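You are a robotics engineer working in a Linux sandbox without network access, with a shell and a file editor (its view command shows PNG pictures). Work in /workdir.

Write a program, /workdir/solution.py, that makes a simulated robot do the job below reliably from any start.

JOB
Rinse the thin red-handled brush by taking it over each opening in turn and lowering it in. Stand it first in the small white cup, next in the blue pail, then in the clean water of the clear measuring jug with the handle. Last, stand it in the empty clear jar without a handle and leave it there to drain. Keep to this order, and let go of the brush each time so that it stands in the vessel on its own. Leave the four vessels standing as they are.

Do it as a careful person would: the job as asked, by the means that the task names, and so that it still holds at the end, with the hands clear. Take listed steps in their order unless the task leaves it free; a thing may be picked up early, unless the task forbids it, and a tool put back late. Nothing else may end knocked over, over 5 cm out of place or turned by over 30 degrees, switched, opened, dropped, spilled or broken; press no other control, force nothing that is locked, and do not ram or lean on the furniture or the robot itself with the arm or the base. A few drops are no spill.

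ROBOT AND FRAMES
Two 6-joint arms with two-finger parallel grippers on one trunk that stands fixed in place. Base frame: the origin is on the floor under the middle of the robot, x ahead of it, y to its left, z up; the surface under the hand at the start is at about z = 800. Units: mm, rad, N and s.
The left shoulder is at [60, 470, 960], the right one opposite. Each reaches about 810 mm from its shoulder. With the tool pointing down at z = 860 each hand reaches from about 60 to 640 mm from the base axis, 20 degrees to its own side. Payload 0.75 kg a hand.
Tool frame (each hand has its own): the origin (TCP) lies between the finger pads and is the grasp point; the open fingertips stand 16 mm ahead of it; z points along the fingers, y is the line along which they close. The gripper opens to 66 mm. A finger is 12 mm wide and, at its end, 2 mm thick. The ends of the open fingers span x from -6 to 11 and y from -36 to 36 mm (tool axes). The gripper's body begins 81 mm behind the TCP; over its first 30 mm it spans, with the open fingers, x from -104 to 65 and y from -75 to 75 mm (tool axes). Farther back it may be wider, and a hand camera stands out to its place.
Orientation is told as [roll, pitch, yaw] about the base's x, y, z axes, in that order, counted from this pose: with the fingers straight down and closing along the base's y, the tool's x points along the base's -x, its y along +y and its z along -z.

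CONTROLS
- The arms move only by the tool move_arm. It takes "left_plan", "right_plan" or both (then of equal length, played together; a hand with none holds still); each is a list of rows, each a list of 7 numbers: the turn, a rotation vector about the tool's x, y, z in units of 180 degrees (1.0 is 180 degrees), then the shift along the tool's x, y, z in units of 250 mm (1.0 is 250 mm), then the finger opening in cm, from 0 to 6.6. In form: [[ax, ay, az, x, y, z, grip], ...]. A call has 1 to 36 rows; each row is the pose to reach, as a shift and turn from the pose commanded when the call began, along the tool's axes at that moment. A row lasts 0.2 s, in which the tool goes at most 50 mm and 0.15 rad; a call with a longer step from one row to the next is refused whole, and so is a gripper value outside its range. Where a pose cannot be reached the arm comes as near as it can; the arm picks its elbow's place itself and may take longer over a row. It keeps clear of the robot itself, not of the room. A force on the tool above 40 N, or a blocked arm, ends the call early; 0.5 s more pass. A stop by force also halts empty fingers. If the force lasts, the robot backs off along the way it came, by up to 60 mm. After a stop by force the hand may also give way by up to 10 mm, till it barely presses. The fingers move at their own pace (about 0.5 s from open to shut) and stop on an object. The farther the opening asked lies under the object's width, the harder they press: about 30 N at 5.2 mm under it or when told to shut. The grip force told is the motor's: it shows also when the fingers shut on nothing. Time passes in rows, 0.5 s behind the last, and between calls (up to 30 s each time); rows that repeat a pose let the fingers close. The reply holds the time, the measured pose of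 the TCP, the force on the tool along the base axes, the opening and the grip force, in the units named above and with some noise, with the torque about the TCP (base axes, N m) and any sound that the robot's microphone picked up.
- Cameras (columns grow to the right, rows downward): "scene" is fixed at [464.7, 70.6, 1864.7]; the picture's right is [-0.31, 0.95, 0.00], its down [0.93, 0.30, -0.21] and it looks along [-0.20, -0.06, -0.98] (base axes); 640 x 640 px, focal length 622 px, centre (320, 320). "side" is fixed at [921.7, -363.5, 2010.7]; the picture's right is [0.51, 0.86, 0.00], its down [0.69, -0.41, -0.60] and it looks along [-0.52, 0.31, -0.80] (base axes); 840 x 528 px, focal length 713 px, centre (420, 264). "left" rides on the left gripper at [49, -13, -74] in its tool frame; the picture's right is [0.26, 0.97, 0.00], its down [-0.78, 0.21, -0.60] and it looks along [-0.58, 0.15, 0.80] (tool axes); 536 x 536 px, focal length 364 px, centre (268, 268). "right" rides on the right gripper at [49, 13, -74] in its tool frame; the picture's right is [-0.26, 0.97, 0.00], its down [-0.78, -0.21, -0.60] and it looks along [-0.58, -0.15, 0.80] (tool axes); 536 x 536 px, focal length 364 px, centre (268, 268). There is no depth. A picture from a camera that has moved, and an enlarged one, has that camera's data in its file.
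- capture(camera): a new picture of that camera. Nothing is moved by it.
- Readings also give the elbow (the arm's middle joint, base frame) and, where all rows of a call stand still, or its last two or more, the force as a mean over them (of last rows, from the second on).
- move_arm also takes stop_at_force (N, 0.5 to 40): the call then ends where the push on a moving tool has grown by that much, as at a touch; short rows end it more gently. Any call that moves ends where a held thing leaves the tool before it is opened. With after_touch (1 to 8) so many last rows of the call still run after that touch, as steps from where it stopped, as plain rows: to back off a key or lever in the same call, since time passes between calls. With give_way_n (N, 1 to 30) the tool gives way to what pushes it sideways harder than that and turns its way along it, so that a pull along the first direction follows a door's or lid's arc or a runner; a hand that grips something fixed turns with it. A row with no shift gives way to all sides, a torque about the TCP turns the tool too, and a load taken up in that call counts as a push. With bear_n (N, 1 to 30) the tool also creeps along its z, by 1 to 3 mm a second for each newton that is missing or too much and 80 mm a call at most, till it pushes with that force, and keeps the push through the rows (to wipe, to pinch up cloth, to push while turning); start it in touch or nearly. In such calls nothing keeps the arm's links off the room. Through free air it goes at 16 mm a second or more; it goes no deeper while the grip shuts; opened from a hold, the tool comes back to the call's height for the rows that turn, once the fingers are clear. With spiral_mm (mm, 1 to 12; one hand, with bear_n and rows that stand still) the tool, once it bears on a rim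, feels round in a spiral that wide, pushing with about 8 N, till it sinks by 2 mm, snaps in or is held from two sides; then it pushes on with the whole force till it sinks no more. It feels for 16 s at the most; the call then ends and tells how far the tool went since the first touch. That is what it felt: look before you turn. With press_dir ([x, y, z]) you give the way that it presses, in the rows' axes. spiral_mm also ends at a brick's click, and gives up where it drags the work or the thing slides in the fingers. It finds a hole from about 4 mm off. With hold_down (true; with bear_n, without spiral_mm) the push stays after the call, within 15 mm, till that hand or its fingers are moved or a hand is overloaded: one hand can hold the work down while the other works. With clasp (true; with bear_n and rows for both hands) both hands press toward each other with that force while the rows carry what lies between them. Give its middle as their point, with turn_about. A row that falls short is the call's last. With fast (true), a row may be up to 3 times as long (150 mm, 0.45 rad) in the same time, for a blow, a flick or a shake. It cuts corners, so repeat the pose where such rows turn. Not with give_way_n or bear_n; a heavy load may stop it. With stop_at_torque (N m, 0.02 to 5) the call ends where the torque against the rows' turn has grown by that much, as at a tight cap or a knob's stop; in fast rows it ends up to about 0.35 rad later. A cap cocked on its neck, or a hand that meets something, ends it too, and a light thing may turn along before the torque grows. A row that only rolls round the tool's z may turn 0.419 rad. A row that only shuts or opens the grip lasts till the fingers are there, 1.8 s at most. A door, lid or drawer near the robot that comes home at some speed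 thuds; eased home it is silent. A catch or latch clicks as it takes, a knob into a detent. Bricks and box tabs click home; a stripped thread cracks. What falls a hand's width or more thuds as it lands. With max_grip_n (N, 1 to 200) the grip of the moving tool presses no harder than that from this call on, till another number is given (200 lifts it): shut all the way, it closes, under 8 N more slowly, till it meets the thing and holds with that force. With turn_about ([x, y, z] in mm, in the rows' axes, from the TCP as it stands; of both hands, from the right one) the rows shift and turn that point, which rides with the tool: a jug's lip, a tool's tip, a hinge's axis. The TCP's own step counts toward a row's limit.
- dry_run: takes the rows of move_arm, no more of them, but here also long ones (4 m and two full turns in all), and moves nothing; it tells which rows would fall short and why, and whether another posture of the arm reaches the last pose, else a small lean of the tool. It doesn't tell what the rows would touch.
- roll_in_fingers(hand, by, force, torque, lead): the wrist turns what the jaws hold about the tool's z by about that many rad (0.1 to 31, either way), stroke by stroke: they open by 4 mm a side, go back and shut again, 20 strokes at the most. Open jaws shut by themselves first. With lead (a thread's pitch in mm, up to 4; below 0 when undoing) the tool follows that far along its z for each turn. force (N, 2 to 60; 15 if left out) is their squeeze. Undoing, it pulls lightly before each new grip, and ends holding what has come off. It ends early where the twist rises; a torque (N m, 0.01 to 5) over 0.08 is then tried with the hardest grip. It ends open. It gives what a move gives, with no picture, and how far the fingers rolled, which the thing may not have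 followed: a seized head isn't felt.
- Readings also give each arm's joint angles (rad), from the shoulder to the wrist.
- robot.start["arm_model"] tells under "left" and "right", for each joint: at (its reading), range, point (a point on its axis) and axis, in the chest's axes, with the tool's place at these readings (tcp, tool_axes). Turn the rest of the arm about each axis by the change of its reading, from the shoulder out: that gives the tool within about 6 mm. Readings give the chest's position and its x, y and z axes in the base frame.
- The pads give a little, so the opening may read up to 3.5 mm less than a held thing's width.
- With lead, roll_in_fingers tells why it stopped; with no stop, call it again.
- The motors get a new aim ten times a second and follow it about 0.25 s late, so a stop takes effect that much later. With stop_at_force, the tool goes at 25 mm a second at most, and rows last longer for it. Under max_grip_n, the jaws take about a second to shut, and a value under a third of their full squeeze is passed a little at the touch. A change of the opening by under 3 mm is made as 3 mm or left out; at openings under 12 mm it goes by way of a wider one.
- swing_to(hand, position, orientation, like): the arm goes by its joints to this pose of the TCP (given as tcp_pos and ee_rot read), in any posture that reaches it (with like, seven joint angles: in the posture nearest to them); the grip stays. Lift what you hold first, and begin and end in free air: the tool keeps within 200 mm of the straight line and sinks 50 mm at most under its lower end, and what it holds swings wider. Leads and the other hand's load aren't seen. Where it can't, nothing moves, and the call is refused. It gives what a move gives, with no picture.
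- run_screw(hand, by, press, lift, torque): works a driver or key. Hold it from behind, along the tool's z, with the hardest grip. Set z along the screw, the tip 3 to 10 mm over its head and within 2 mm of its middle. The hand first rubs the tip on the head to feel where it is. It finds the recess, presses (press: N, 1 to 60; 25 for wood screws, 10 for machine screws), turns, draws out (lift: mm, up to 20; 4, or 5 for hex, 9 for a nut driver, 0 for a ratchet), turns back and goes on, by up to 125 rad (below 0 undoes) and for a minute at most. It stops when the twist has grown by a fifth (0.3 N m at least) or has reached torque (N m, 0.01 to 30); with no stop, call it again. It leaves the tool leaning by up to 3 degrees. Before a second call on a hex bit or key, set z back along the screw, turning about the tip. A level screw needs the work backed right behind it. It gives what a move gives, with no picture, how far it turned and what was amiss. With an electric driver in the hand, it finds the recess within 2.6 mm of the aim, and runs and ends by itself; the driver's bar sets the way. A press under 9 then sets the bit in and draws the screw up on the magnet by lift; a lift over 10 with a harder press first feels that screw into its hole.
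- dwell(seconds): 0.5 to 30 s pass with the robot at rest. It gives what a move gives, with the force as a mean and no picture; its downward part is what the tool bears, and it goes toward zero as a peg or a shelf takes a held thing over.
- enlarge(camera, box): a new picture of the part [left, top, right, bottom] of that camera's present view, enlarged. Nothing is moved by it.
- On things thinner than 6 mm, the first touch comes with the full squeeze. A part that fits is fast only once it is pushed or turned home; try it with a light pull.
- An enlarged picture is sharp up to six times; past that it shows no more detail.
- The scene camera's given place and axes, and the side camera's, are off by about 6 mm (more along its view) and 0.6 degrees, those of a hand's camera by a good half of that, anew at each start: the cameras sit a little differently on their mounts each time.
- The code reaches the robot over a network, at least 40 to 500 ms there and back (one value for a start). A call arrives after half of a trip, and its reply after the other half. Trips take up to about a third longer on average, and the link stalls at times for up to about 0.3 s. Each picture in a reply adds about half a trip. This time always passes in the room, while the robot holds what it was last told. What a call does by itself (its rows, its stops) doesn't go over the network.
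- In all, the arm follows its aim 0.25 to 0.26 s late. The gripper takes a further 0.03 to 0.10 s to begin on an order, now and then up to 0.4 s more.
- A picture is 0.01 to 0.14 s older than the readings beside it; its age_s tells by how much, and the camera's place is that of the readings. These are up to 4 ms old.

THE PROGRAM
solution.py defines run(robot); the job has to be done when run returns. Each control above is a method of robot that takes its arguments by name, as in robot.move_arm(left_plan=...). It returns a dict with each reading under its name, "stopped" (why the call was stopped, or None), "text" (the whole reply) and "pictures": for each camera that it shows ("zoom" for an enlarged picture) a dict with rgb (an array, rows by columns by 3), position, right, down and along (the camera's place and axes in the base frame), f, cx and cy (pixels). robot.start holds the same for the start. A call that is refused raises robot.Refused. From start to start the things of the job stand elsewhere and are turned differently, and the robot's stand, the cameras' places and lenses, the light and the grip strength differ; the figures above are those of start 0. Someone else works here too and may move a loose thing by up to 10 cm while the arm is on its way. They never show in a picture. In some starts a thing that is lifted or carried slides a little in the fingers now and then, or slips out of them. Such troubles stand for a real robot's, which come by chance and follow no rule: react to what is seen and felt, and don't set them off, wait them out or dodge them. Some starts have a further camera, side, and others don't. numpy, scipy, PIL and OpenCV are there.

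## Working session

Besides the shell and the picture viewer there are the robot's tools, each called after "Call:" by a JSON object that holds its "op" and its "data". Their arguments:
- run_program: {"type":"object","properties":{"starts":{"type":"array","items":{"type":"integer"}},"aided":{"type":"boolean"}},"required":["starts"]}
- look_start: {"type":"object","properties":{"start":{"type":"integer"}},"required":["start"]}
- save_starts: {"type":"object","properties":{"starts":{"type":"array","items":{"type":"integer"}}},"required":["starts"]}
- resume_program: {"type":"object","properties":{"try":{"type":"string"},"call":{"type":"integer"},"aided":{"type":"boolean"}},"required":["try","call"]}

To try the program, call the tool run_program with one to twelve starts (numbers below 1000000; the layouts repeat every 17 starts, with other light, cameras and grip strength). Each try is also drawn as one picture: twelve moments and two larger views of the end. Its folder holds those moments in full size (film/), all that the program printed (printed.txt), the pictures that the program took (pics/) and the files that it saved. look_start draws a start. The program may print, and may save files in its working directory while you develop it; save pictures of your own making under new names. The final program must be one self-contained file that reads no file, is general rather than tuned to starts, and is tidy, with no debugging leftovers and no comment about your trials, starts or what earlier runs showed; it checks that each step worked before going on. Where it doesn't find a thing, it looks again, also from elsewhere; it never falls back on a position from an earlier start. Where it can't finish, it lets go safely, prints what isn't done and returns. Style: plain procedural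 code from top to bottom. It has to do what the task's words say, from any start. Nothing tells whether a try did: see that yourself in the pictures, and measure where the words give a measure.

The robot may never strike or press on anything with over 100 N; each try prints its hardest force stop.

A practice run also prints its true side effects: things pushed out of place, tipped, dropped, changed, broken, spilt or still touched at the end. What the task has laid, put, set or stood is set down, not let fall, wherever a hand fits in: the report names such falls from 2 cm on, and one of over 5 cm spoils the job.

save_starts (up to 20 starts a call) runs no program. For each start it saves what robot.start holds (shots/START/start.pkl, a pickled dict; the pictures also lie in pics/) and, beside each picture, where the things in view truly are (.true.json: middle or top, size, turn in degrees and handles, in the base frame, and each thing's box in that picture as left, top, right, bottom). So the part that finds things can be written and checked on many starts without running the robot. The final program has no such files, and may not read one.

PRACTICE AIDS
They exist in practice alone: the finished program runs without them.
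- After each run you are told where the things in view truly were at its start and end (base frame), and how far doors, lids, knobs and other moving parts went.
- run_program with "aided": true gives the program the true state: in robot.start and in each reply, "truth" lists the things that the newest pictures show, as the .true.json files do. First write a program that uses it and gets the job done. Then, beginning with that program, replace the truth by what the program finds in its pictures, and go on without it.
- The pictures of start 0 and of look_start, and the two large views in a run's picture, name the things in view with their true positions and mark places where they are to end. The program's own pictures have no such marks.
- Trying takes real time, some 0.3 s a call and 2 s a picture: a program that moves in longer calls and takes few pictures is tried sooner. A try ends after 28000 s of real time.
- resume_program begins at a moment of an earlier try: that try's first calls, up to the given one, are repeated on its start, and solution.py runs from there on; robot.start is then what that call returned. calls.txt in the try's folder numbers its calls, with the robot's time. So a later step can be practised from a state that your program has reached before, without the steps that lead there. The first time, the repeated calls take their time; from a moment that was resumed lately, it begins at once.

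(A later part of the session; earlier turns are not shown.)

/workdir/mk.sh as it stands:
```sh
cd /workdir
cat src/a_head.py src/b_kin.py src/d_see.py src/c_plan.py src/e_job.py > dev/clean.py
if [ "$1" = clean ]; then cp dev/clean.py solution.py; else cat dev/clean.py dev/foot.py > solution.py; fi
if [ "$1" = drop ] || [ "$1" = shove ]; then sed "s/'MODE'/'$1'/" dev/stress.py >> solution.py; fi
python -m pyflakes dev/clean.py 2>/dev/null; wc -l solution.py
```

View /workdir/dev/b.png

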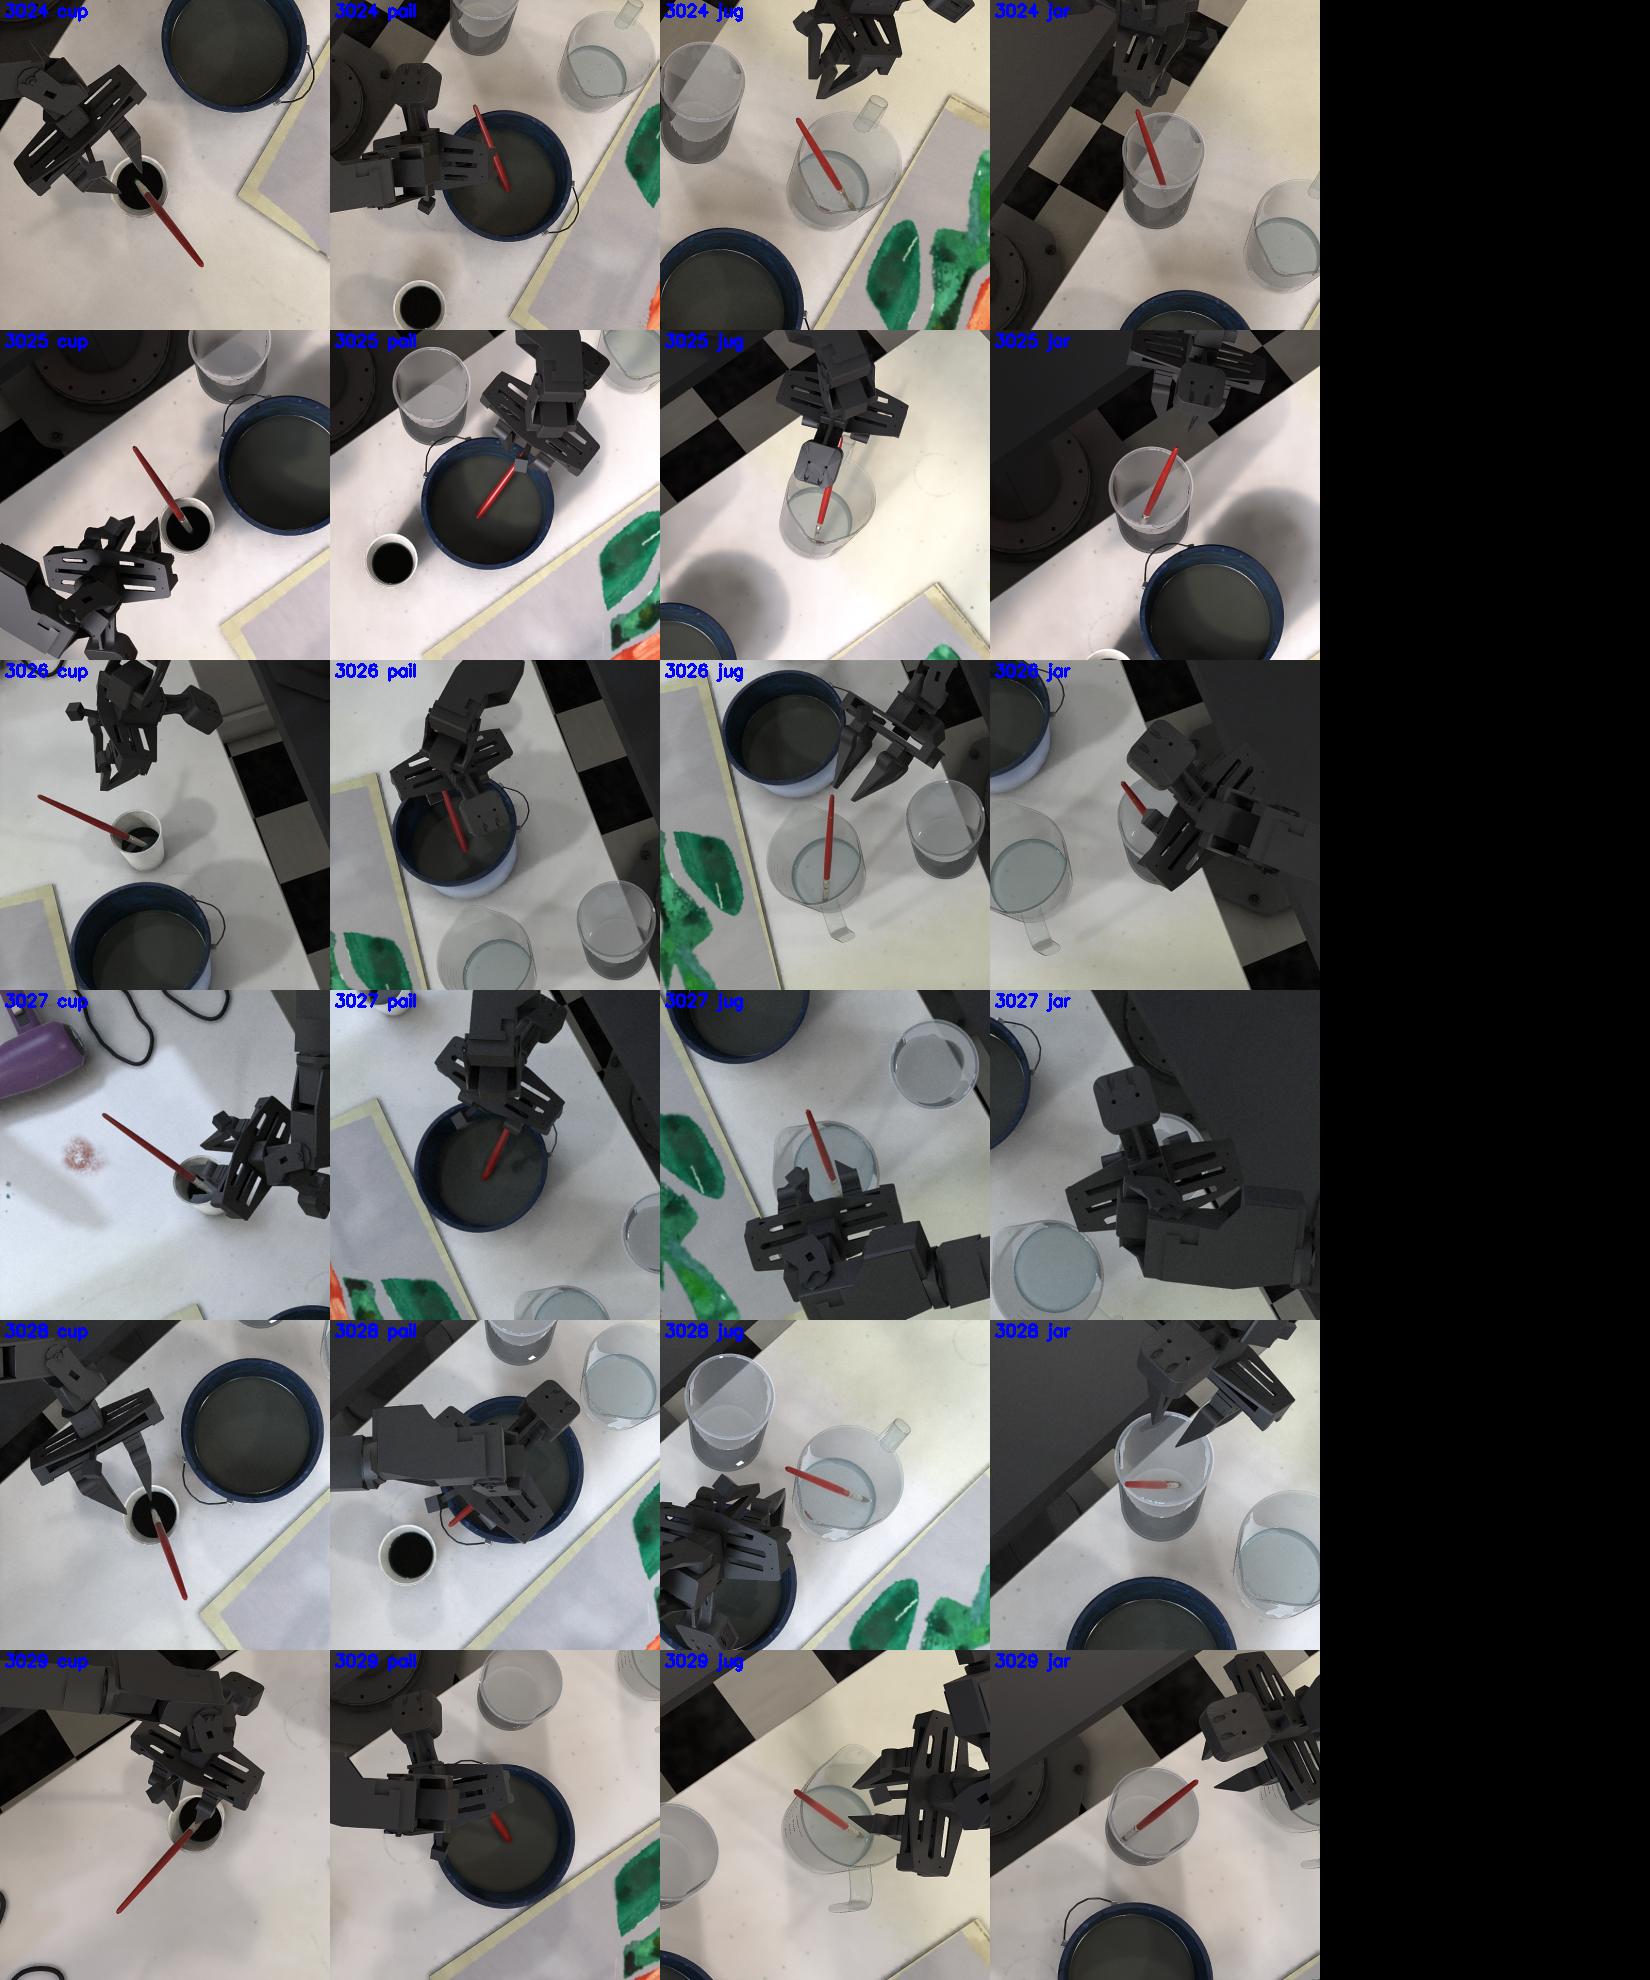

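View /workdir/dev/a.png

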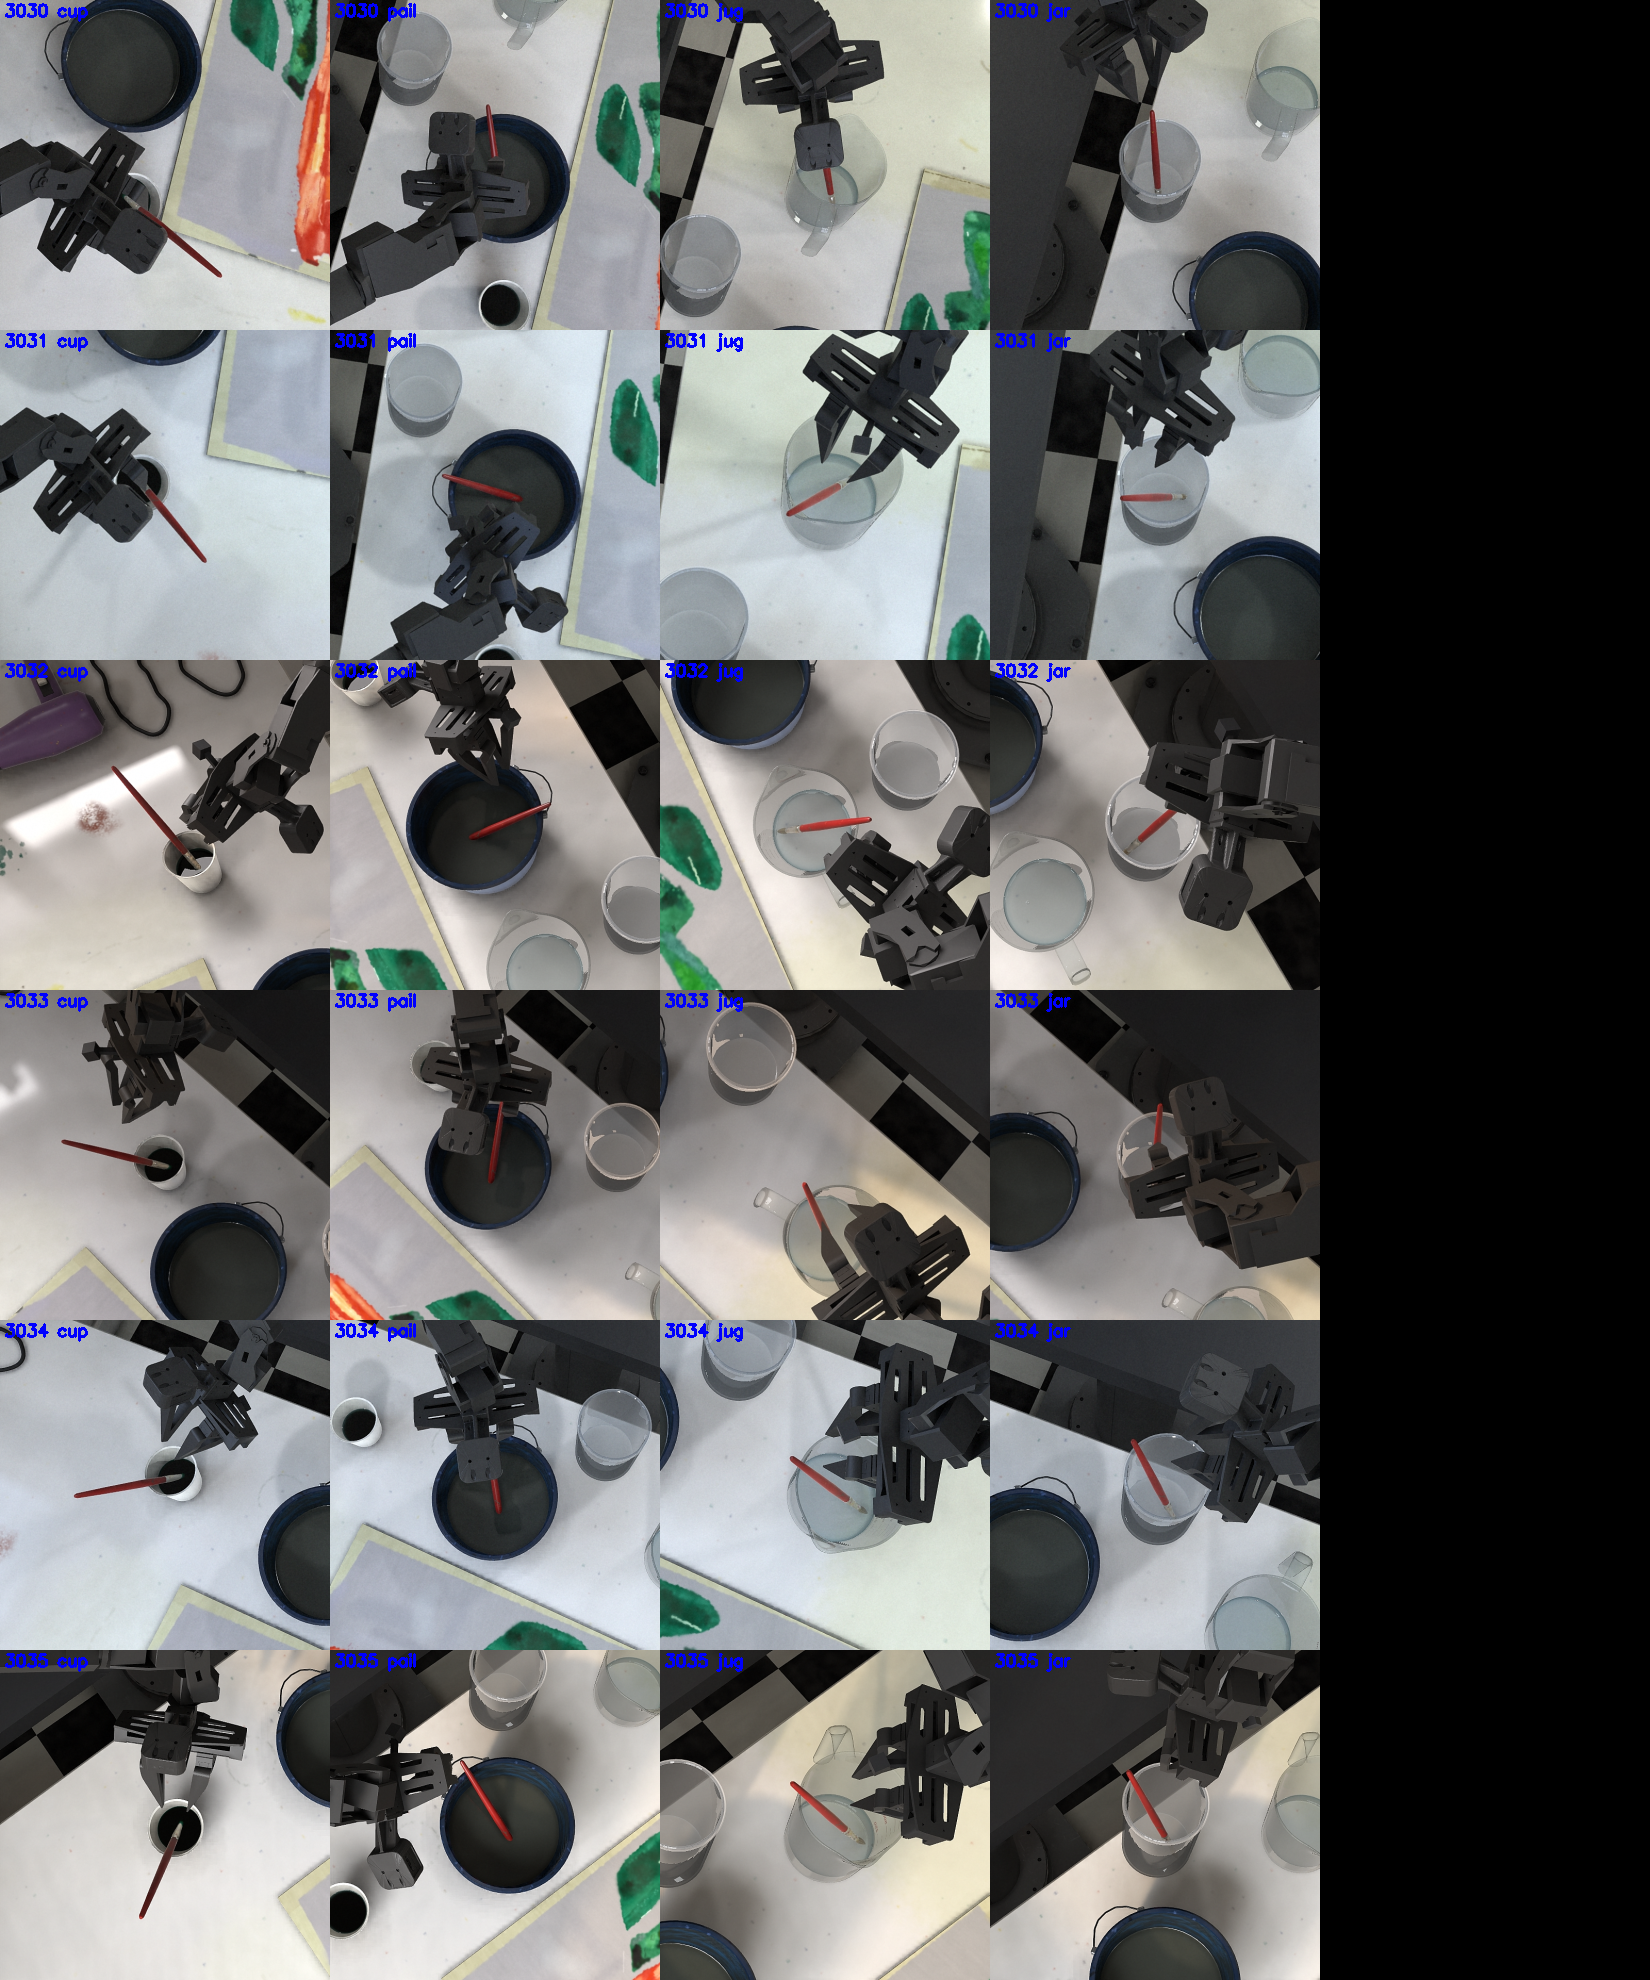

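```bash
cd /workdir && cat dev/stress.py && sh mk.sh drop
```

```text
# ======== dev stress: the harness opens the fingers mid-carry, or puts the belief about a thing off
_STRESS='MODE'
_R={}
class _Drop:
    def __init__(s,r): s.r=r; s.start=r.start; s.Refused=r.Refused; s.n=0; s.w={'left':66,'right':66}
    def __getattr__(s,k):
        def f(**kw):
            if k=='move_arm':
                key,rows=list(kw.items())[0]; h=key[:-5]
                if rows[0][6]==0 and len(rows)>5 and 1.5<s.w[h]<13:
                    s.n+=1
                    if s.n in _R['drops']:
                        m=max(2,int(len(rows)*_R['rng'].uniform(.2,.9)))
                        s.r.move_arm(**{key:rows[:m]}); s.r.move_arm(**{key:[[0]*6+[1.6]]*3}); rep=s.r.move_arm(**{key:[[0]*7]})
                        _p('HARNESS DROP at held move',s.n,'tcp',rep[h+'_tcp_pos']); s.w[h]=rep[h+'_gripper_width']
                        return dict(rep,stopped='harness drop')
            rep=getattr(s.r,k)(**kw)
            for h in s.w: s.w[h]=rep.get(h+'_gripper_width',s.w[h])
            return rep
        return f
def _shove(world,what):
    rng=_R['rng']; src=vessel_holding(world['places'],world['brush']) if all(a['held'] is None for a in world['arms'].values()) else 'hand'
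    what=what or src or 'brush'
    for _ in range(200):
        a=rng.uniform(0,7); v=rng.uniform(25,100)*np.array([np.cos(a),np.sin(a)])
        if what=='brush':
            if gap_to_vessels(world['places'],brush_points(world['brush'][0]+np.r_[v,0],world['brush'][1])).min()>25 and world['brush'][0][0]+v[0]>230: break
        elif world['places'][what][0]+v[0]>260 and all(np.linalg.norm(world['places'][what]+v-xy)>VESSELS[what]['outer']+VESSELS[k]['outer']+10 for k,xy in world['places'].items() if k!=what): break
    if what!='brush': world['places']={**world['places'],what:world['places'][what]+v}
    if what in('brush',src): world['brush']=world['brush'][0]+np.r_[v,0],world['brush'][1]
    _p('HARNESS SHOVE',what,v)
_pick,_stand,_lower=pick,stand,lower
def _tick(world,what):
    _R['n']+=1
    if _R['n'] in _R['shoves']: _shove(world,what); return True
def pick(robot,world,arm,hold,roll):
    if _tick(world,None):
        t=ORDER[min(3,ORDER.index(vessel_holding(world['places'],world['brush']))+1)] if not is_lying(world['brush']) else 'cup'
        plan=plan_pick(world,t,0)
        if not plan or plan[0] is not arm: return look(robot,world) and False
        arm,hold,roll=plan
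    return _pick(robot,world,arm,hold,roll)
def stand(robot,world,arm,name,onward):
    _tick(world,name); return _stand(robot,world,arm,name,onward)
def run(robot):
    rng=np.random.default_rng(int(abs(robot.start['left_tcp_pos'][0])*10+abs(robot.start['right_tcp_pos'][2])*1000))
    _R.update(rng=rng,n=0,drops=[],shoves=[])
    if _STRESS=='drop': a=int(rng.integers(1,22)); _R['drops']=[a,a+int(rng.integers(8,22))]
    else: _R['shoves']=sorted(rng.choice(np.arange(1,11),3,replace=False))
    _p('HARNESS',_R['drops'],_R['shoves'])
    try: _run(_Spy(_Drop(robot)))
    except Exception: _p(traceback.format_exc()); raise
1334 solution.py
```

Call:
{"op": "run_program", "data": {"starts": [4038,4039,4022,4050,4051,4052,4053,4054,4055,4056,4057,4058], "aided": true}}

```text
start 4038: the program ran to its end; ended at 611 s after 342 calls; force stops 0; side effects: none; picture: runs/022_start4038/film.png
truly, at the start (base frame, mm): red round brush middle [350.0, -120.0, 805.0], turned 90.0 degrees; mixing cup middle [425.0, -185.0, 836.0], turned -128.0 degrees; water pail middle [468.0, 50.0, 856.0], turned 90.0 degrees; measuring jug middle [410.0, 337.0, 872.0], turned 146.0 degrees; clear water jar middle [314.0, 171.0, 885.0], turned 173.0 degrees; pail's wire loop middle [372.0, 45.0, 898.0], turned to -0.0 degrees (shut 0.0, open 85.0); hair dryer cord middle [434.0, -675.0, 807.0]
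truly, at the end (base frame, mm): red round brush middle [304.0, 170.0, 900.0], turned -19.0 degrees; mixing cup middle [425.0, -185.0, 836.0], turned -128.0 degrees; water pail middle [468.0, 50.0, 856.0], turned 90.0 degrees; measuring jug middle [410.0, 337.0, 872.0], turned 146.0 degrees; clear water jar middle [314.0, 171.0, 885.0], turned 173.0 degrees; hair dryer cord middle [434.0, -675.0, 807.0]; hair dryer middle [641.0, -620.0, 835.0], turned 0.0 degrees; hair dryer plug middle [320.0, -848.0, 930.0], turned 180.0 degrees
truly, parts that move: pail's wire loop turns from 0 (shut) to 85 (open) degrees: -0 at the start, -0 to -0 on the way, -0 at the end; dryer switch slides from 0 (shut) to 13 (open) mm: 0 at the start, 0 to 0 on the way, 0 at the end
Done: the brush has stood in the cup, the pail and the jug, and is left in the jar.

start 4039: the program ran to its end; ended at 741 s after 297 calls; force stops 0; side effects: none; picture: runs/022_start4039/film.png
truly, at the start (base frame, mm): red round brush middle [350.0, -270.0, 805.0], turned 90.0 degrees; mixing cup middle [438.0, -338.0, 836.0], turned -173.0 degrees; water pail middle [468.0, -100.0, 856.0], turned 90.0 degrees; measuring jug middle [483.0, 213.0, 872.0], turned 78.0 degrees; clear water jar middle [336.0, 130.0, 885.0], turned -3.0 degrees; pail's wire loop middle [372.0, -105.0, 898.0], turned to -0.0 degrees (shut 0.0, open 85.0)
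truly, at the end (base frame, mm): red round brush middle [461.0, 14.0, 805.0], turned -23.0 degrees; mixing cup middle [436.0, -338.0, 836.0], turned -170.0 degrees; water pail middle [468.0, -100.0, 856.0], turned 90.0 degrees; measuring jug middle [483.0, 213.0, 872.0], turned 78.0 degrees; clear water jar middle [336.0, 130.0, 885.0], turned -3.0 degrees; hair dryer middle [641.0, -770.0, 835.0], turned 0.0 degrees
truly, parts that move: pail's wire loop turns from 0 (shut) to 85 (open) degrees: -0 at the start, -0 to -0 on the way, -0 at the end; dryer switch slides from 0 (shut) to 13 (open) mm: 0 at the start, 0 to 0 on the way, 0 at the end
Not done: the brush has yet to be stood in the jug, jar

start 4022: the program ran to its end; ended at 478 s after 268 calls; force stops 0; side effects: none; picture: runs/022_start4022/film.png
truly, at the start (base frame, mm): red round brush middle [350.0, -270.0, 805.0], turned 90.0 degrees; mixing cup middle [438.0, -338.0, 836.0], turned -173.0 degrees; water pail middle [468.0, -100.0, 856.0], turned 90.0 degrees; measuring jug middle [483.0, 214.0, 872.0], turned 78.0 degrees; clear water jar middle [336.0, 130.0, 885.0], turned -3.0 degrees; pail's wire loop middle [372.0, -105.0, 898.0], turned to -0.0 degrees (shut 0.0, open 85.0)
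truly, at the end (base frame, mm): red round brush middle [330.0, 135.0, 899.0], turned -27.0 degrees; mixing cup middle [436.0, -337.0, 836.0], turned -171.0 degrees; water pail middle [468.0, -100.0, 856.0], turned 90.0 degrees; measuring jug middle [483.0, 214.0, 872.0], turned 78.0 degrees; clear water jar middle [336.0, 130.0, 885.0], turned -3.0 degrees
truly, parts that move: pail's wire loop turns from 0 (shut) to 85 (open) degrees: -0 at the start, -0 to -0 on the way, -0 at the end; dryer switch slides from 0 (shut) to 13 (open) mm: 0 at the start, 0 to 0 on the way, 0 at the end
Done: the brush has stood in the cup, the pail and the jug, and is left in the jar.

start 4050: the program ran to its end; ended at 569 s after 341 calls; force stops 0; side effects: none; picture: runs/022_start4050/film.png
truly, at the start (base frame, mm): red round brush middle [350.0, -220.0, 805.0], turned 90.0 degrees; mixing cup middle [519.0, -214.0, 836.0], turned -55.0 degrees; water pail middle [468.0, -50.0, 856.0], turned 90.0 degrees; measuring jug middle [449.0, 237.0, 872.0], turned -91.0 degrees; clear water jar middle [306.0, 78.0, 885.0], turned 86.0 degrees; pail's wire loop middle [372.0, -55.0, 898.0], turned to -0.0 degrees (shut 0.0, open 85.0)
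truly, at the end (base frame, mm): red round brush middle [306.0, 86.0, 899.0], turned -96.0 degrees; mixing cup middle [499.0, -213.0, 836.0], turned -48.0 degrees; water pail middle [468.0, -50.0, 856.0], turned 90.0 degrees; measuring jug middle [449.0, 237.0, 872.0], turned -91.0 degrees; clear water jar middle [306.0, 78.0, 885.0], turned 86.0 degrees
truly, parts that move: pail's wire loop turns from 0 (shut) to 85 (open) degrees: -0 at the start, -0 to -0 on the way, -0 at the end
Done: the brush has stood in the cup, the pail and the jug, and is left in the jar.

start 4051: the program ran to its end; ended at 566 s after 259 calls; force stops 0; side effects: none; picture: runs/022_start4051/film.png
truly, at the start (base frame, mm): red round brush middle [350.0, -170.0, 805.0], turned 90.0 degrees; mixing cup middle [486.0, -231.0, 836.0], turned -20.0 degrees; water pail middle [468.0, 0.0, 856.0], turned 90.0 degrees; measuring jug middle [460.0, 312.0, 872.0], turned 53.0 degrees; clear water jar middle [330.0, 120.0, 885.0], turned 90.0 degrees; pail's wire loop middle [372.0, -5.0, 898.0], turned to -0.0 degrees (shut 0.0, open 85.0)
truly, at the end (base frame, mm): red round brush middle [321.0, 121.0, 899.0], turned -15.0 degrees; mixing cup middle [486.0, -231.0, 836.0], turned -20.0 degrees; water pail middle [468.0, 0.0, 856.0], turned 90.0 degrees; measuring jug middle [460.0, 312.0, 872.0], turned 53.0 degrees; clear water jar middle [330.0, 120.0, 885.0], turned 90.0 degrees; dryer switch middle [603.0, -679.0, 855.0], slid to 0.0 (shut 0.0, open 13.0); hair dryer middle [641.0, -670.0, 835.0], turned 0.0 degrees; hair dryer cord middle [434.0, -725.0, 807.0]
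truly, parts that move: pail's wire loop turns from 0 (shut) to 85 (open) degrees: -0 at the start, -0 to -0 on the way, -0 at the end; dryer switch slides from 0 (shut) to 13 (open) mm: 0 at the start, 0 to 0 on the way, 0 at the end
Done: the brush has stood in the cup, the pail and the jug, and is left in the jar.

start 4052: the program ran to its end; ended at 556 s after 275 calls; force stops 0; side effects: none; picture: runs/022_start4052/film.png
truly, at the start (base frame, mm): red round brush middle [400.0, -170.0, 805.0], turned 90.0 degrees; mixing cup middle [573.0, -299.0, 836.0], turned 108.0 degrees; water pail middle [518.0, 0.0, 856.0], turned 90.0 degrees; measuring jug middle [530.0, 215.0, 872.0], turned 90.0 degrees; clear water jar middle [387.0, 196.0, 885.0], turned -75.0 degrees; pail's wire loop middle [422.0, -5.0, 898.0], turned to -0.0 degrees (shut 0.0, open 85.0)
truly, at the end (base frame, mm): red round brush middle [382.0, 269.0, 900.0], turned 5.0 degrees; mixing cup middle [573.0, -299.0, 836.0], turned 108.0 degrees; water pail middle [518.0, 0.0, 856.0], turned 90.0 degrees; measuring jug middle [530.0, 215.0, 872.0], turned 90.0 degrees; clear water jar middle [392.0, 269.0, 885.0], turned -77.0 degrees; hair dryer cord middle [484.0, -725.0, 807.0]
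truly, parts that move: pail's wire loop turns from 0 (shut) to 85 (open) degrees: -0 at the start, -0 to -0 on the way, -0 at the end; dryer switch slides from 0 (shut) to 13 (open) mm: 0 at the start, 0 to 0 on the way, 0 at the end
Done: the brush has stood in the cup, the pail and the jug, and is left in the jar.

start 4053: the program ran to its end; ended at 445 s after 267 calls; force stops 0; side effects: none; picture: runs/022_start4053/film.png
truly, at the start (base frame, mm): red round brush middle [350.0, -170.0, 805.0], turned 90.0 degrees; mixing cup middle [414.0, -176.0, 836.0], turned 87.0 degrees; water pail middle [468.0, 0.0, 856.0], turned 90.0 degrees; measuring jug middle [425.0, 319.0, 872.0], turned -77.0 degrees; clear water jar middle [330.0, 120.0, 885.0], turned 90.0 degrees; pail's wire loop middle [372.0, -5.0, 898.0], turned to -0.0 degrees (shut 0.0, open 85.0)
truly, at the end (base frame, mm): red round brush middle [329.0, 127.0, 899.0], turned -90.0 degrees; mixing cup middle [413.0, -175.0, 836.0], turned 87.0 degrees; water pail middle [468.0, 0.0, 856.0], turned 90.0 degrees; measuring jug middle [425.0, 319.0, 872.0], turned -77.0 degrees; clear water jar middle [330.0, 120.0, 885.0], turned 90.0 degrees; hair dryer middle [641.0, -670.0, 835.0], turned 0.0 degrees; hair dryer cord middle [434.0, -725.0, 807.0]
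truly, parts that move: pail's wire loop turns from 0 (shut) to 85 (open) degrees: -0 at the start, -0 to -0 on the way, -0 at the end; dryer switch slides from 0 (shut) to 13 (open) mm: 0 at the start, 0 to 0 on the way, 0 at the end
Done: the brush has stood in the cup, the pail and the jug, and is left in the jar.

start 4054: the program ran to its end; ended at 492 s after 294 calls; force stops 0; side effects: none; picture: runs/022_start4054/film.png
truly, at the start (base frame, mm): red round brush middle [350.0, -170.0, 805.0], turned 90.0 degrees; mixing cup middle [442.0, -247.0, 836.0], turned -141.0 degrees; water pail middle [468.0, 0.0, 856.0], turned 90.0 degrees; measuring jug middle [429.0, 281.0, 872.0], turned 170.0 degrees; clear water jar middle [330.0, 120.0, 885.0], turned 90.0 degrees; pail's wire loop middle [372.0, -5.0, 898.0], turned to -0.0 degrees (shut 0.0, open 85.0)
truly, at the end (base frame, mm): red round brush middle [328.0, 112.0, 899.0], turned 63.0 degrees; mixing cup middle [438.0, -246.0, 836.0], turned -137.0 degrees; water pail middle [468.0, 0.0, 856.0], turned 90.0 degrees; measuring jug middle [429.0, 281.0, 872.0], turned 170.0 degrees; clear water jar middle [330.0, 120.0, 885.0], turned 90.0 degrees; hair dryer middle [641.0, -670.0, 835.0], turned 0.0 degrees; hair dryer cord middle [435.0, -725.0, 807.0]
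truly, parts that move: pail's wire loop turns from 0 (shut) to 85 (open) degrees: -0 at the start, -0 to -0 on the way, -0 at the end; dryer switch slides from 0 (shut) to 13 (open) mm: 0 at the start, 0 to 0 on the way, 0 at the end
Done: the brush has stood in the cup, the pail and the jug, and is left in the jar.

start 4055: the program ran to its end; ended at 566 s after 298 calls; force stops 0; side effects: none; picture: runs/022_start4055/film.png
truly, at the start (base frame, mm): red round brush middle [350.0, -120.0, 805.0], turned 90.0 degrees; mixing cup middle [425.0, -185.0, 836.0], turned -128.0 degrees; water pail middle [468.0, 50.0, 856.0], turned 90.0 degrees; measuring jug middle [410.0, 337.0, 872.0], turned 146.0 degrees; clear water jar middle [314.0, 171.0, 885.0], turned 173.0 degrees; pail's wire loop middle [372.0, 45.0, 898.0], turned to -0.0 degrees (shut 0.0, open 85.0); hair dryer cord middle [434.0, -675.0, 807.0]
truly, at the end (base frame, mm): red round brush middle [306.0, 168.0, 900.0], turned 15.0 degrees; mixing cup middle [425.0, -185.0, 836.0], turned -128.0 degrees; water pail middle [468.0, 50.0, 856.0], turned 90.0 degrees; measuring jug middle [410.0, 337.0, 872.0], turned 146.0 degrees; clear water jar middle [314.0, 171.0, 885.0], turned 173.0 degrees; hair dryer cord middle [434.0, -675.0, 807.0]; hair dryer middle [641.0, -620.0, 835.0], turned 0.0 degrees; hair dryer plug middle [320.0, -848.0, 930.0], turned 180.0 degrees
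truly, parts that move: pail's wire loop turns from 0 (shut) to 85 (open) degrees: -0 at the start, -0 to -0 on the way, -0 at the end; dryer switch slides from 0 (shut) to 13 (open) mm: 0 at the start, 0 to 0 on the way, 0 at the end
Done: the brush has stood in the cup, the pail and the jug, and is left in the jar.

start 4056: the program ran to its end; ended at 445 s after 262 calls; force stops 0; side effects: none; picture: runs/022_start4056/film.png
truly, at the start (base frame, mm): red round brush middle [350.0, -270.0, 805.0], turned 90.0 degrees; mixing cup middle [438.0, -338.0, 836.0], turned -173.0 degrees; water pail middle [468.0, -100.0, 856.0], turned 90.0 degrees; measuring jug middle [483.0, 213.0, 872.0], turned 78.0 degrees; clear water jar middle [336.0, 130.0, 885.0], turned -3.0 degrees; pail's wire loop middle [372.0, -105.0, 898.0], turned to -0.0 degrees (shut 0.0, open 85.0)
truly, at the end (base frame, mm): red round brush middle [336.0, 139.0, 900.0], turned -78.0 degrees; mixing cup middle [437.0, -338.0, 836.0], turned -171.0 degrees; water pail middle [468.0, -100.0, 856.0], turned 90.0 degrees; measuring jug middle [483.0, 213.0, 872.0], turned 78.0 degrees; clear water jar middle [336.0, 130.0, 885.0], turned -3.0 degrees; hair dryer middle [641.0, -770.0, 835.0], turned 0.0 degrees
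truly, parts that move: pail's wire loop turns from 0 (shut) to 85 (open) degrees: -0 at the start, -0 to -0 on the way, -0 at the end; dryer switch slides from 0 (shut) to 13 (open) mm: 0 at the start, 0 to 0 on the way, 0 at the end
Done: the brush has stood in the cup, the pail and the jug, and is left in the jar.

start 4057: the program ran to its end; ended at 495 s after 273 calls; force stops 0; side effects: none; picture: runs/022_start4057/film.png
truly, at the start (base frame, mm): red round brush middle [300.0, -120.0, 805.0], turned 90.0 degrees; mixing cup middle [478.0, -215.0, 836.0], turned 33.0 degrees; water pail middle [418.0, 50.0, 856.0], turned 90.0 degrees; measuring jug middle [430.0, 265.0, 872.0], turned 90.0 degrees; clear water jar middle [270.0, 232.0, 885.0], turned -148.0 degrees; pail's wire loop middle [322.0, 45.0, 898.0], turned to -0.0 degrees (shut 0.0, open 85.0)
truly, at the end (base frame, mm): red round brush middle [269.0, 221.0, 900.0], turned 78.0 degrees; mixing cup middle [476.0, -214.0, 836.0], turned 34.0 degrees; water pail middle [418.0, 50.0, 856.0], turned 90.0 degrees; measuring jug middle [430.0, 265.0, 872.0], turned 90.0 degrees; clear water jar middle [270.0, 232.0, 885.0], turned -148.0 degrees; hair dryer middle [591.0, -620.0, 835.0], turned 0.0 degrees; hair dryer cord middle [384.0, -675.0, 807.0]; hair dryer plug middle [270.0, -848.0, 930.0], turned 180.0 degrees
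truly, parts that move: pail's wire loop turns from 0 (shut) to 85 (open) degrees: -0 at the start, -0 to -0 on the way, -0 at the end; dryer switch slides from 0 (shut) to 13 (open) mm: 0 at the start, 0 to 0 on the way, 0 at the end
Done: the brush has stood in the cup, the pail and the jug, and is left in the jar.

start 4058: the program ran to its end; ended at 550 s after 310 calls; force stops 0; side effects: none; picture: runs/022_start4058/film.png
truly, at the start (base frame, mm): red round brush middle [400.0, -170.0, 805.0], turned 90.0 degrees; mixing cup middle [485.0, -244.0, 836.0], turned 126.0 degrees; water pail middle [518.0, 0.0, 856.0], turned 90.0 degrees; measuring jug middle [518.0, 254.0, 872.0], turned -175.0 degrees; clear water jar middle [380.0, 120.0, 885.0], turned 90.0 degrees; pail's wire loop middle [422.0, -5.0, 898.0], turned to -0.0 degrees (shut 0.0, open 85.0)
truly, at the end (base frame, mm): red round brush middle [370.0, 121.0, 900.0], turned -23.0 degrees; mixing cup middle [483.0, -244.0, 836.0], turned 128.0 degrees; water pail middle [518.0, 0.0, 856.0], turned 90.0 degrees; measuring jug middle [518.0, 254.0, 872.0], turned -175.0 degrees; clear water jar middle [380.0, 120.0, 885.0], turned 90.0 degrees; hair dryer cord middle [484.0, -725.0, 807.0]; hair dryer middle [691.0, -670.0, 835.0], turned 0.0 degrees
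truly, parts that move: pail's wire loop turns from 0 (shut) to 85 (open) degrees: -0 at the start, -0 to -0 on the way, -0 at the end; dryer switch slides from 0 (shut) to 13 (open) mm: 0 at the start, 0 to 0 on the way, 0 at the end
Done: the brush has stood in the cup, the pail and the jug, and is left in the jar.
```

```bash
cd /workdir && timeout 300 python dev/brief.py runs/022_start4052 runs/022_start4050 runs/022_start4039 | cut -c1-300
```

```text
##### runs/022_start4052
 0 0.0 HARNESS [12, 23] []
 8 14.5 survey True t9.9
 8 14.5 plan_pick cup: right station 92 angle -68 roll 0 t6.0
 33 81.7 feel_down ends [0.7 -0.1 1. ] 
 40 89.4 plan_stance cup: [285. 6. 30.] 
 63 136.6 transfer =========== cup True t41.1
 63 136.6 plan_pick pail: right station 55 angle -55 roll 15 t2.1
 91 196.0 plan_stance pail: [165. 32. 315.] 
115 244.4 transfer =========== pail True t30.2
115 244.4 plan_pick jug: left station 10 angle 35 roll 180 
128 272.9 LOOK 19 False brush [29, 20, 27] others [14, 77] strain 10 vis [599 626 124] seen cup,pail,jug,jar MOVED jar [5.8 72.6] | tip [591.9 -26.6 802.6] lean 53 in pail ERR butt [-0.4 -0.7 -1.2] tip [0.9 -0.1 0.1] truetip [63.8 -23.3 2.5]
128 272.9 transfer =========== jug None t9.2
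135 288.3 survey True t1.9
135 288.3 plan_pick jug: left station 10 angle 35 roll 180 
155 330.5 HARNESS DROP at held move 12 tcp [391.6, 43.4, 1024.2]
156 336.0 STOPPED move_arm harness drop | clock: 336.0 left_tcp_pos: [391.6, 43.4, 1024.2] left_ee_rot: [-0.073, 0.307, 2.709] lef
156 336.0 slide_to False err [24.3 -10.4 -52.4] 0.2 deg F [2. -2. -6.] 
160 337.4 LOOK 24 False brush [38, 19, 13] others [29, 54] strain 6 vis [628 683 172] seen cup,pail,jug,jar | tip [591.4 -28.9 802.4] lean 52 in pail ERR butt [0.1 -0.9 -1.2] tip [0.9 0.9 -1.6] truetip [63.6 -27.1 4. ]
162 345.9 slide_to True err [-0.9 1.7 11.6] 1.3 deg F [1. 2. -10.] 
162 345.9 transfer =========== jug None t14.4
168 353.7 survey True t2.0
168 353.7 plan_pick jug: left station 10 angle -35 roll 0 
194 405.1 plan_stance jug: [180. 6. 45.] 
217 445.3 transfer =========== jug True t20.4
217 445.3 plan_pick jar: left station 10 angle 15 roll 180 
242 495.1 plan_stance jar: [180. 18. 225.] 
266 539.8 transfer =========== jar True t24.0
273 553.3 survey True t2.8
##### runs/022_start4050
 0 0.0 HARNESS [1, 14] []
 8 12.9 survey True t10.2
 8 12.9 plan_pick cup: right station 92 angle 68 roll 180 t6.4
 34 72.6 feel_down ends [-0.7 -1.5 1.2] 
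 35 73.8 HARNESS DROP at held move 1 tcp [352.0, -239.9, 836.4]
 36 77.3 STOPPED move_arm harness drop | clock: 77.3 left_tcp_pos: [402.2, 304.2, 1166.5] left_ee_rot: [0.028, -0.608, -1.543] le
 42 85.5 slide_to True err [2. 2.6 6.2] 0.8 deg F [-1. 1. -11.] 
 42 85.5 transfer =========== cup None t26.9
 50 96.6 survey True t3.2
 50 96.6 plan_pick cup: right station 92 angle 68 roll 180 t5.7
 74 150.0 feel_down ends [-0.2 -0.1 2. ] 
 81 156.5 plan_stance cup: [330. 6. 195.] 
 86 165.3 LOOK 11 True brush [12, 24, 24] others [57] strain 10 vis [280 0 370] seen cup,pail held [-84.7 -0.2 -21.9] 68 tipshift [1.7 0.7 -5.1] w 8.8 | tip [521.7 -219.9 923.7] lean 27 in None ERR butt [5.8 -2.3 8. ] tip [3.7 -6.3 7.8] truetip [-1.1 9.7 115.8]
 92 174.9 LOOK 12 True brush [13, 26, 28] others [67] strain 4 vis [215 26 384] seen cup,pail held [-85.5 -0.3 -22.8] 68 tipshift [-1. 0.3 -0.4] w 8.8 | tip [507.6 -216.4 825.8] lean 28 in None ERR butt [5.9 -3.6 8.3] tip [4.2 -6. 8.4] truetip [-15.9 13.2 17.4]
 93 180.2 slide_to True err [3.1 -0.6 7.1] 1.2 deg F [5. 2. 10.] 
 97 181.2 LOOK 13 True brush [16, 27, 30] others [67] strain 3 vis [203 35 395] seen cup,pail held [-88.1 -0.5 -16.1] 72 tipshift [2.1 0.2 -6.3] w 8.8 | tip [506.3 -213.7 812.1] lean 31 in cup ERR butt [5.4 -3. 8.4] tip [3.5 -5.7 8.6] truetip [-15.2 15.3 3.6]
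102 187.4 LOOK 14 False brush [23, 26, 35] others [58] strain 6 vis [198 43 398] seen cup,pail held [-91.6 -0.8 -3.1] 79 tipshift [3.2 -0.1 -13.2] w 9.0 | tip [494.8 -209.6 810. ] lean 35 in cup ERR butt [-4.2 1.8 4.5] tip [-6.7 2.4 6.2] truetip [-17.2 12.4 3.8]
103 195.1 plan_stance cup: [0. 6. 180.] 
108 198.0 LOOK 15 True brush [32, 24, 44] others [105] strain 16 vis [262 0 370] seen pail,jar GONEcup held [-91.8 0.2 -0. ] 80 tipshift [0.4 -0.7 0.4] w 9.0 | tip [515. -224.9 905.4] lean 28 in None ERR butt [-12.5 4.3 -0.2] tip [-13.9 2. 0.6] truetip [10.6 -2.8 104.8]
115 212.1 LOOK 16 False brush [0, 44, 22] others [58] strain 10 vis [962 215 815] seen cup,pail,jug,jar MOVED cup [-15.2 2.5] MOVED jar [0.3 -2.8] held [-91.7 -0.4 0.8] 80 tipshift [-0.1 -0.8 1.9] w 9.0 | tip [390.2 -596.6 1071.2] lean 51 in None ERR butt [-3.1 -0.6 4.1] tip [-4.2 -0.6 4.3] truetip 
115 212.1 survey True t2.9
115 212.1 plan_stance cup: [30. 6. 225.] 
126 229.3 HARNESS DROP at held move 14 tcp [542.1, -206.9, 921.5]
127 236.5 STOPPED move_arm harness drop | clock: 236.5 left_tcp_pos: [402.9, 504.2, 1170.1] left_ee_rot: [-0.007, -0.623, -1.529] 
127 236.5 slide_to False err [-0.1 1.1 5.1] 0.3 deg F [1. 0. 5.] 
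129 239.6 slide_to True err [-2.9 -1.2 -14.4] 1.9 deg F [20. 4. -7.] 
129 239.6 transfer =========== cup None t53.0
135 245.0 LOOK 19 False brush [44, 34, 20] others [43, 96] strain 6 vis [962 870 815] seen cup,pail,jug,jar | tip [487.2 -231.9 802.8] lean 35 in cup ERR butt [-0. 0.8 0.1] tip [0.9 -0.1 -0.1] truetip [-18. -11. 2.9]
135 245.0 survey True t2.9
135 245.0 plan_pick cup: right station 55 angle 75 roll 195 t1.3
162 293.2 plan_stance cup: [15. 6. 210.] 
185 326.2 transfer =========== cup True t37.1
185 326.2 plan_pick pail: right station 55 angle 75 roll 165 
210 367.8 plan_stance pail: [120. 18. 150.] 
233 403.4 transfer =========== pail True t30.0
233 403.4 plan_pick jug: left station 10 angle -35 roll 0 
260 447.8 plan_stance jug: [195. 6. 15.] 
283 483.9 transfer =========== jug True t28.1
283 483.9 plan_pick jar: left station 10 angle 15 roll 180 t1.3
307 523.2 plan_stance jar: [90. 18. 330.] 
312 531.2 LOOK 48 True brush [30, 38, 36] others [104] strain 8 vis [693 859 257] seen cup,pail,jug,jar held [2.4 -0.2 -2. ] 15 tipshift [0.8 -0.4 1.2] w 5.9 | tip [308. 72.4 999.1] lean 20 in None ERR butt [-1.2 9.6 -1.2] tip [-0.1 3. 1.1] truetip [2.2 -0.1 198. ]
331 558.7 transfer =========== jar True t26.1
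337 567.9 survey True t3.0
##### runs/022_start4039
 0 0.0 HARNESS [1, 14] []
 8 13.8 survey True t11.2
 8 13.8 plan_pick cup: right station 114 angle 80 roll 180 t5.8
 32 80.7 feel_down ends [3.3 0.9 2.6] 
 34 83.7 HARNESS DROP at held move 1 tcp [326.5, -262.0, 927.6]
 35 89.1 STOPPED move_arm harness drop | clock: 89.1 left_tcp_pos: [400.3, 292.7, 1150.7] left_ee_rot: [-0.026, -0.499, -1.511] l
 39 90.4 LOOK 5 False brush [38, 22, 39] others [-5, 46] strain 9 vis [456 23 389] seen cup,pail,jar | tip [317.6 -161.1 804.7] lean 90 in None ERR butt [-1.8 1.7 -0.5] tip [0. 1.8 -0.3] truetip [-146.8 -65. 5. ]
 41 97.9 transfer =========== cup None t26.3
 49 110.8 survey True t2.1
 49 110.8 plan_pick cup: right station 94 angle -80 roll 0 t6.7
 75 171.4 feel_down ends [1. 1.2 0.3] 
 82 179.4 plan_stance cup: [300. 6. 15.] 
105 220.9 transfer =========== cup True t40.2
105 220.9 plan_pick pail: right station 75 angle -55 roll 0 t2.8
129 269.2 plan_stance pail: [150. 6. 345.] 
153 315.0 transfer =========== pail True t34.5
153 315.0 plan_pick jug: left station 10 angle 15 roll 0 
184 378.5 plan_stance jug: [150. 6. 60.] 
184 378.5 HARNESS DROP at held move 14 tcp [359.1, 38.3, 1120.3]
185 387.3 STOPPED move_arm harness drop | clock: 387.3 left_tcp_pos: [359.1, 38.3, 1120.3] left_ee_rot: [-0.412, -1.091, 0.043] le
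185 387.3 travel left False q [-0.8 -0.3 1.7 0.4 1.1 -1.4] err [-22.1 -201.4 -44.2] margin 3 
189 388.6 LOOK 27 False brush [27, 12, 0] others [-64, 16, 30] strain 7 vis [910 779 0] seen cup,pail,jug,jar MOVED jug [0.3 3. ] | tip [518. 4.1 804.6] lean 90 in None ERR butt [1. -0.6 -0.7] tip [1. -0.5 -0.4] truetip [51.7 103.2 5. ]
191 396.5 slide_to True err [-0.8 4.3 6.6] 0.7 deg F [6. -14. 3.] 
191 396.5 transfer =========== jug None t18.7
198 405.9 survey True t2.2
198 405.9 plan_pick jug: left station 40 angle -55 roll 330 
220 450.0 slide_to True err [-0. -0.5 5.7] 0.3 deg F [-7. 14. 9.] 
221 451.9 feel_down ends [0.7 -0.7 11. ] 
226 459.7 slide_to True err [1. -0.8 5.4] 0.5 deg F [-4. 6. 6.] 
227 461.3 feel_down ends [1. -0.8 4.6] 
234 468.3 plan_stance jug: [195. 18. 30.] 
235 474.1 STOPPED move_arm stopped in row 3 (left hand): the held thing left the tool; the commanded pose is now the measured one 
235 474.1 travel left False q [-0.4 0.3 1. -0.6 1.8 -1.2] err [-22.3 -157.6 -227. ] margin -17 
239 475.4 LOOK 33 False brush [39, 1, 27] others [-18, 0, 43] strain 6 vis [681 631 169] seen pail,jug,jar | tip [553.5 -24.8 804.9] lean 90 in None ERR butt [1.3 1. -0.3] tip [1.1 0.5 -0.1] truetip [87.7 73. 5. ]
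241 482.6 transfer =========== jug None t14.6
249 494.0 survey True t2.2
249 494.0 plan_pick jug: None 
249 494.0 plan_pick pail: None 
249 494.0 plan_pick cup: None 
249 494.0 plan_pick None: None 
249 494.0 transfer =========== jug None t14.5
253 513.1 survey True t1.8
253 513.1 plan_pick jug: None 
253 513.1 plan_pick pail: None 
253 513.1 plan_pick cup: None 
253 513.1 plan_pick None: None 
253 513.1 transfer =========== jug None t18.7
257 536.2 survey True t2.2
257 536.2 plan_pick jug: None 
257 536.2 plan_pick pail: None 
257 536.2 plan_pick cup: None 
257 536.2 plan_pick None: None 
257 536.2 transfer =========== jug None t20.2
261 561.1 survey True t2.4
261 561.1 plan_pick jug: None t1.1
261 561.1 plan_pick pail: None 
261 561.1 plan_pick cup: None 
261 561.1 plan_pick None: None 
261 561.1 transfer =========== jug None t19.7
265 585.9 survey True t1.9
265 585.9 plan_pick jug: None 
265 585.9 plan_pick pail: None 
265 585.9 plan_pick cup: None 
265 585.9 plan_pick None: None 
265 585.9 transfer =========== jug None t13.4
269 603.7 survey True t2.2
269 603.7 plan_pick jug: None 
269 603.7 plan_pick pail: None 
269 603.7 plan_pick cup: None 
269 603.7 plan_pick None: None 
269 603.7 transfer =========== jug None t14.7
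273 623.0 survey True t2.0
273 623.0 plan_pick jug: None 
273 623.0 plan_pick pail: None 
273 623.0 plan_pick cup: None 
273 623.0 plan_pick None: None 
273 623.0 transfer =========== jug None t17.2
277 644.8 survey True t2.1
277 644.8 plan_pick jug: None 
277 644.8 plan_pick pail: None 
277 644.8 plan_pick cup: None 
277 644.8 plan_pick None: None t1.1
277 644.8 transfer =========== jug None t21.2
281 670.8 survey True t2.0
281 670.8 plan_pick jug: None 
281 670.8 plan_pick pail: None 
281 670.8 plan_pick cup: None 
281 670.8 plan_pick None: None 
281 670.8 transfer =========== jug None t15.3
285 690.6 survey True t2.2
285 690.6 plan_pick jug: None 
285 690.6 plan_pick pail: None 
285 690.6 plan_pick cup: None 
285 690.6 plan_pick None: None 
285 690.6 transfer =========== jug None t19.4
289 714.7 survey True t2.2
289 714.7 plan_pick jug: None 
289 714.7 plan_pick pail: None 
289 714.7 plan_pick cup: None 
289 714.7 plan_pick None: None 
289 714.7 transfer =========== jug None t19.5
293 738.9 survey True t2.2
```

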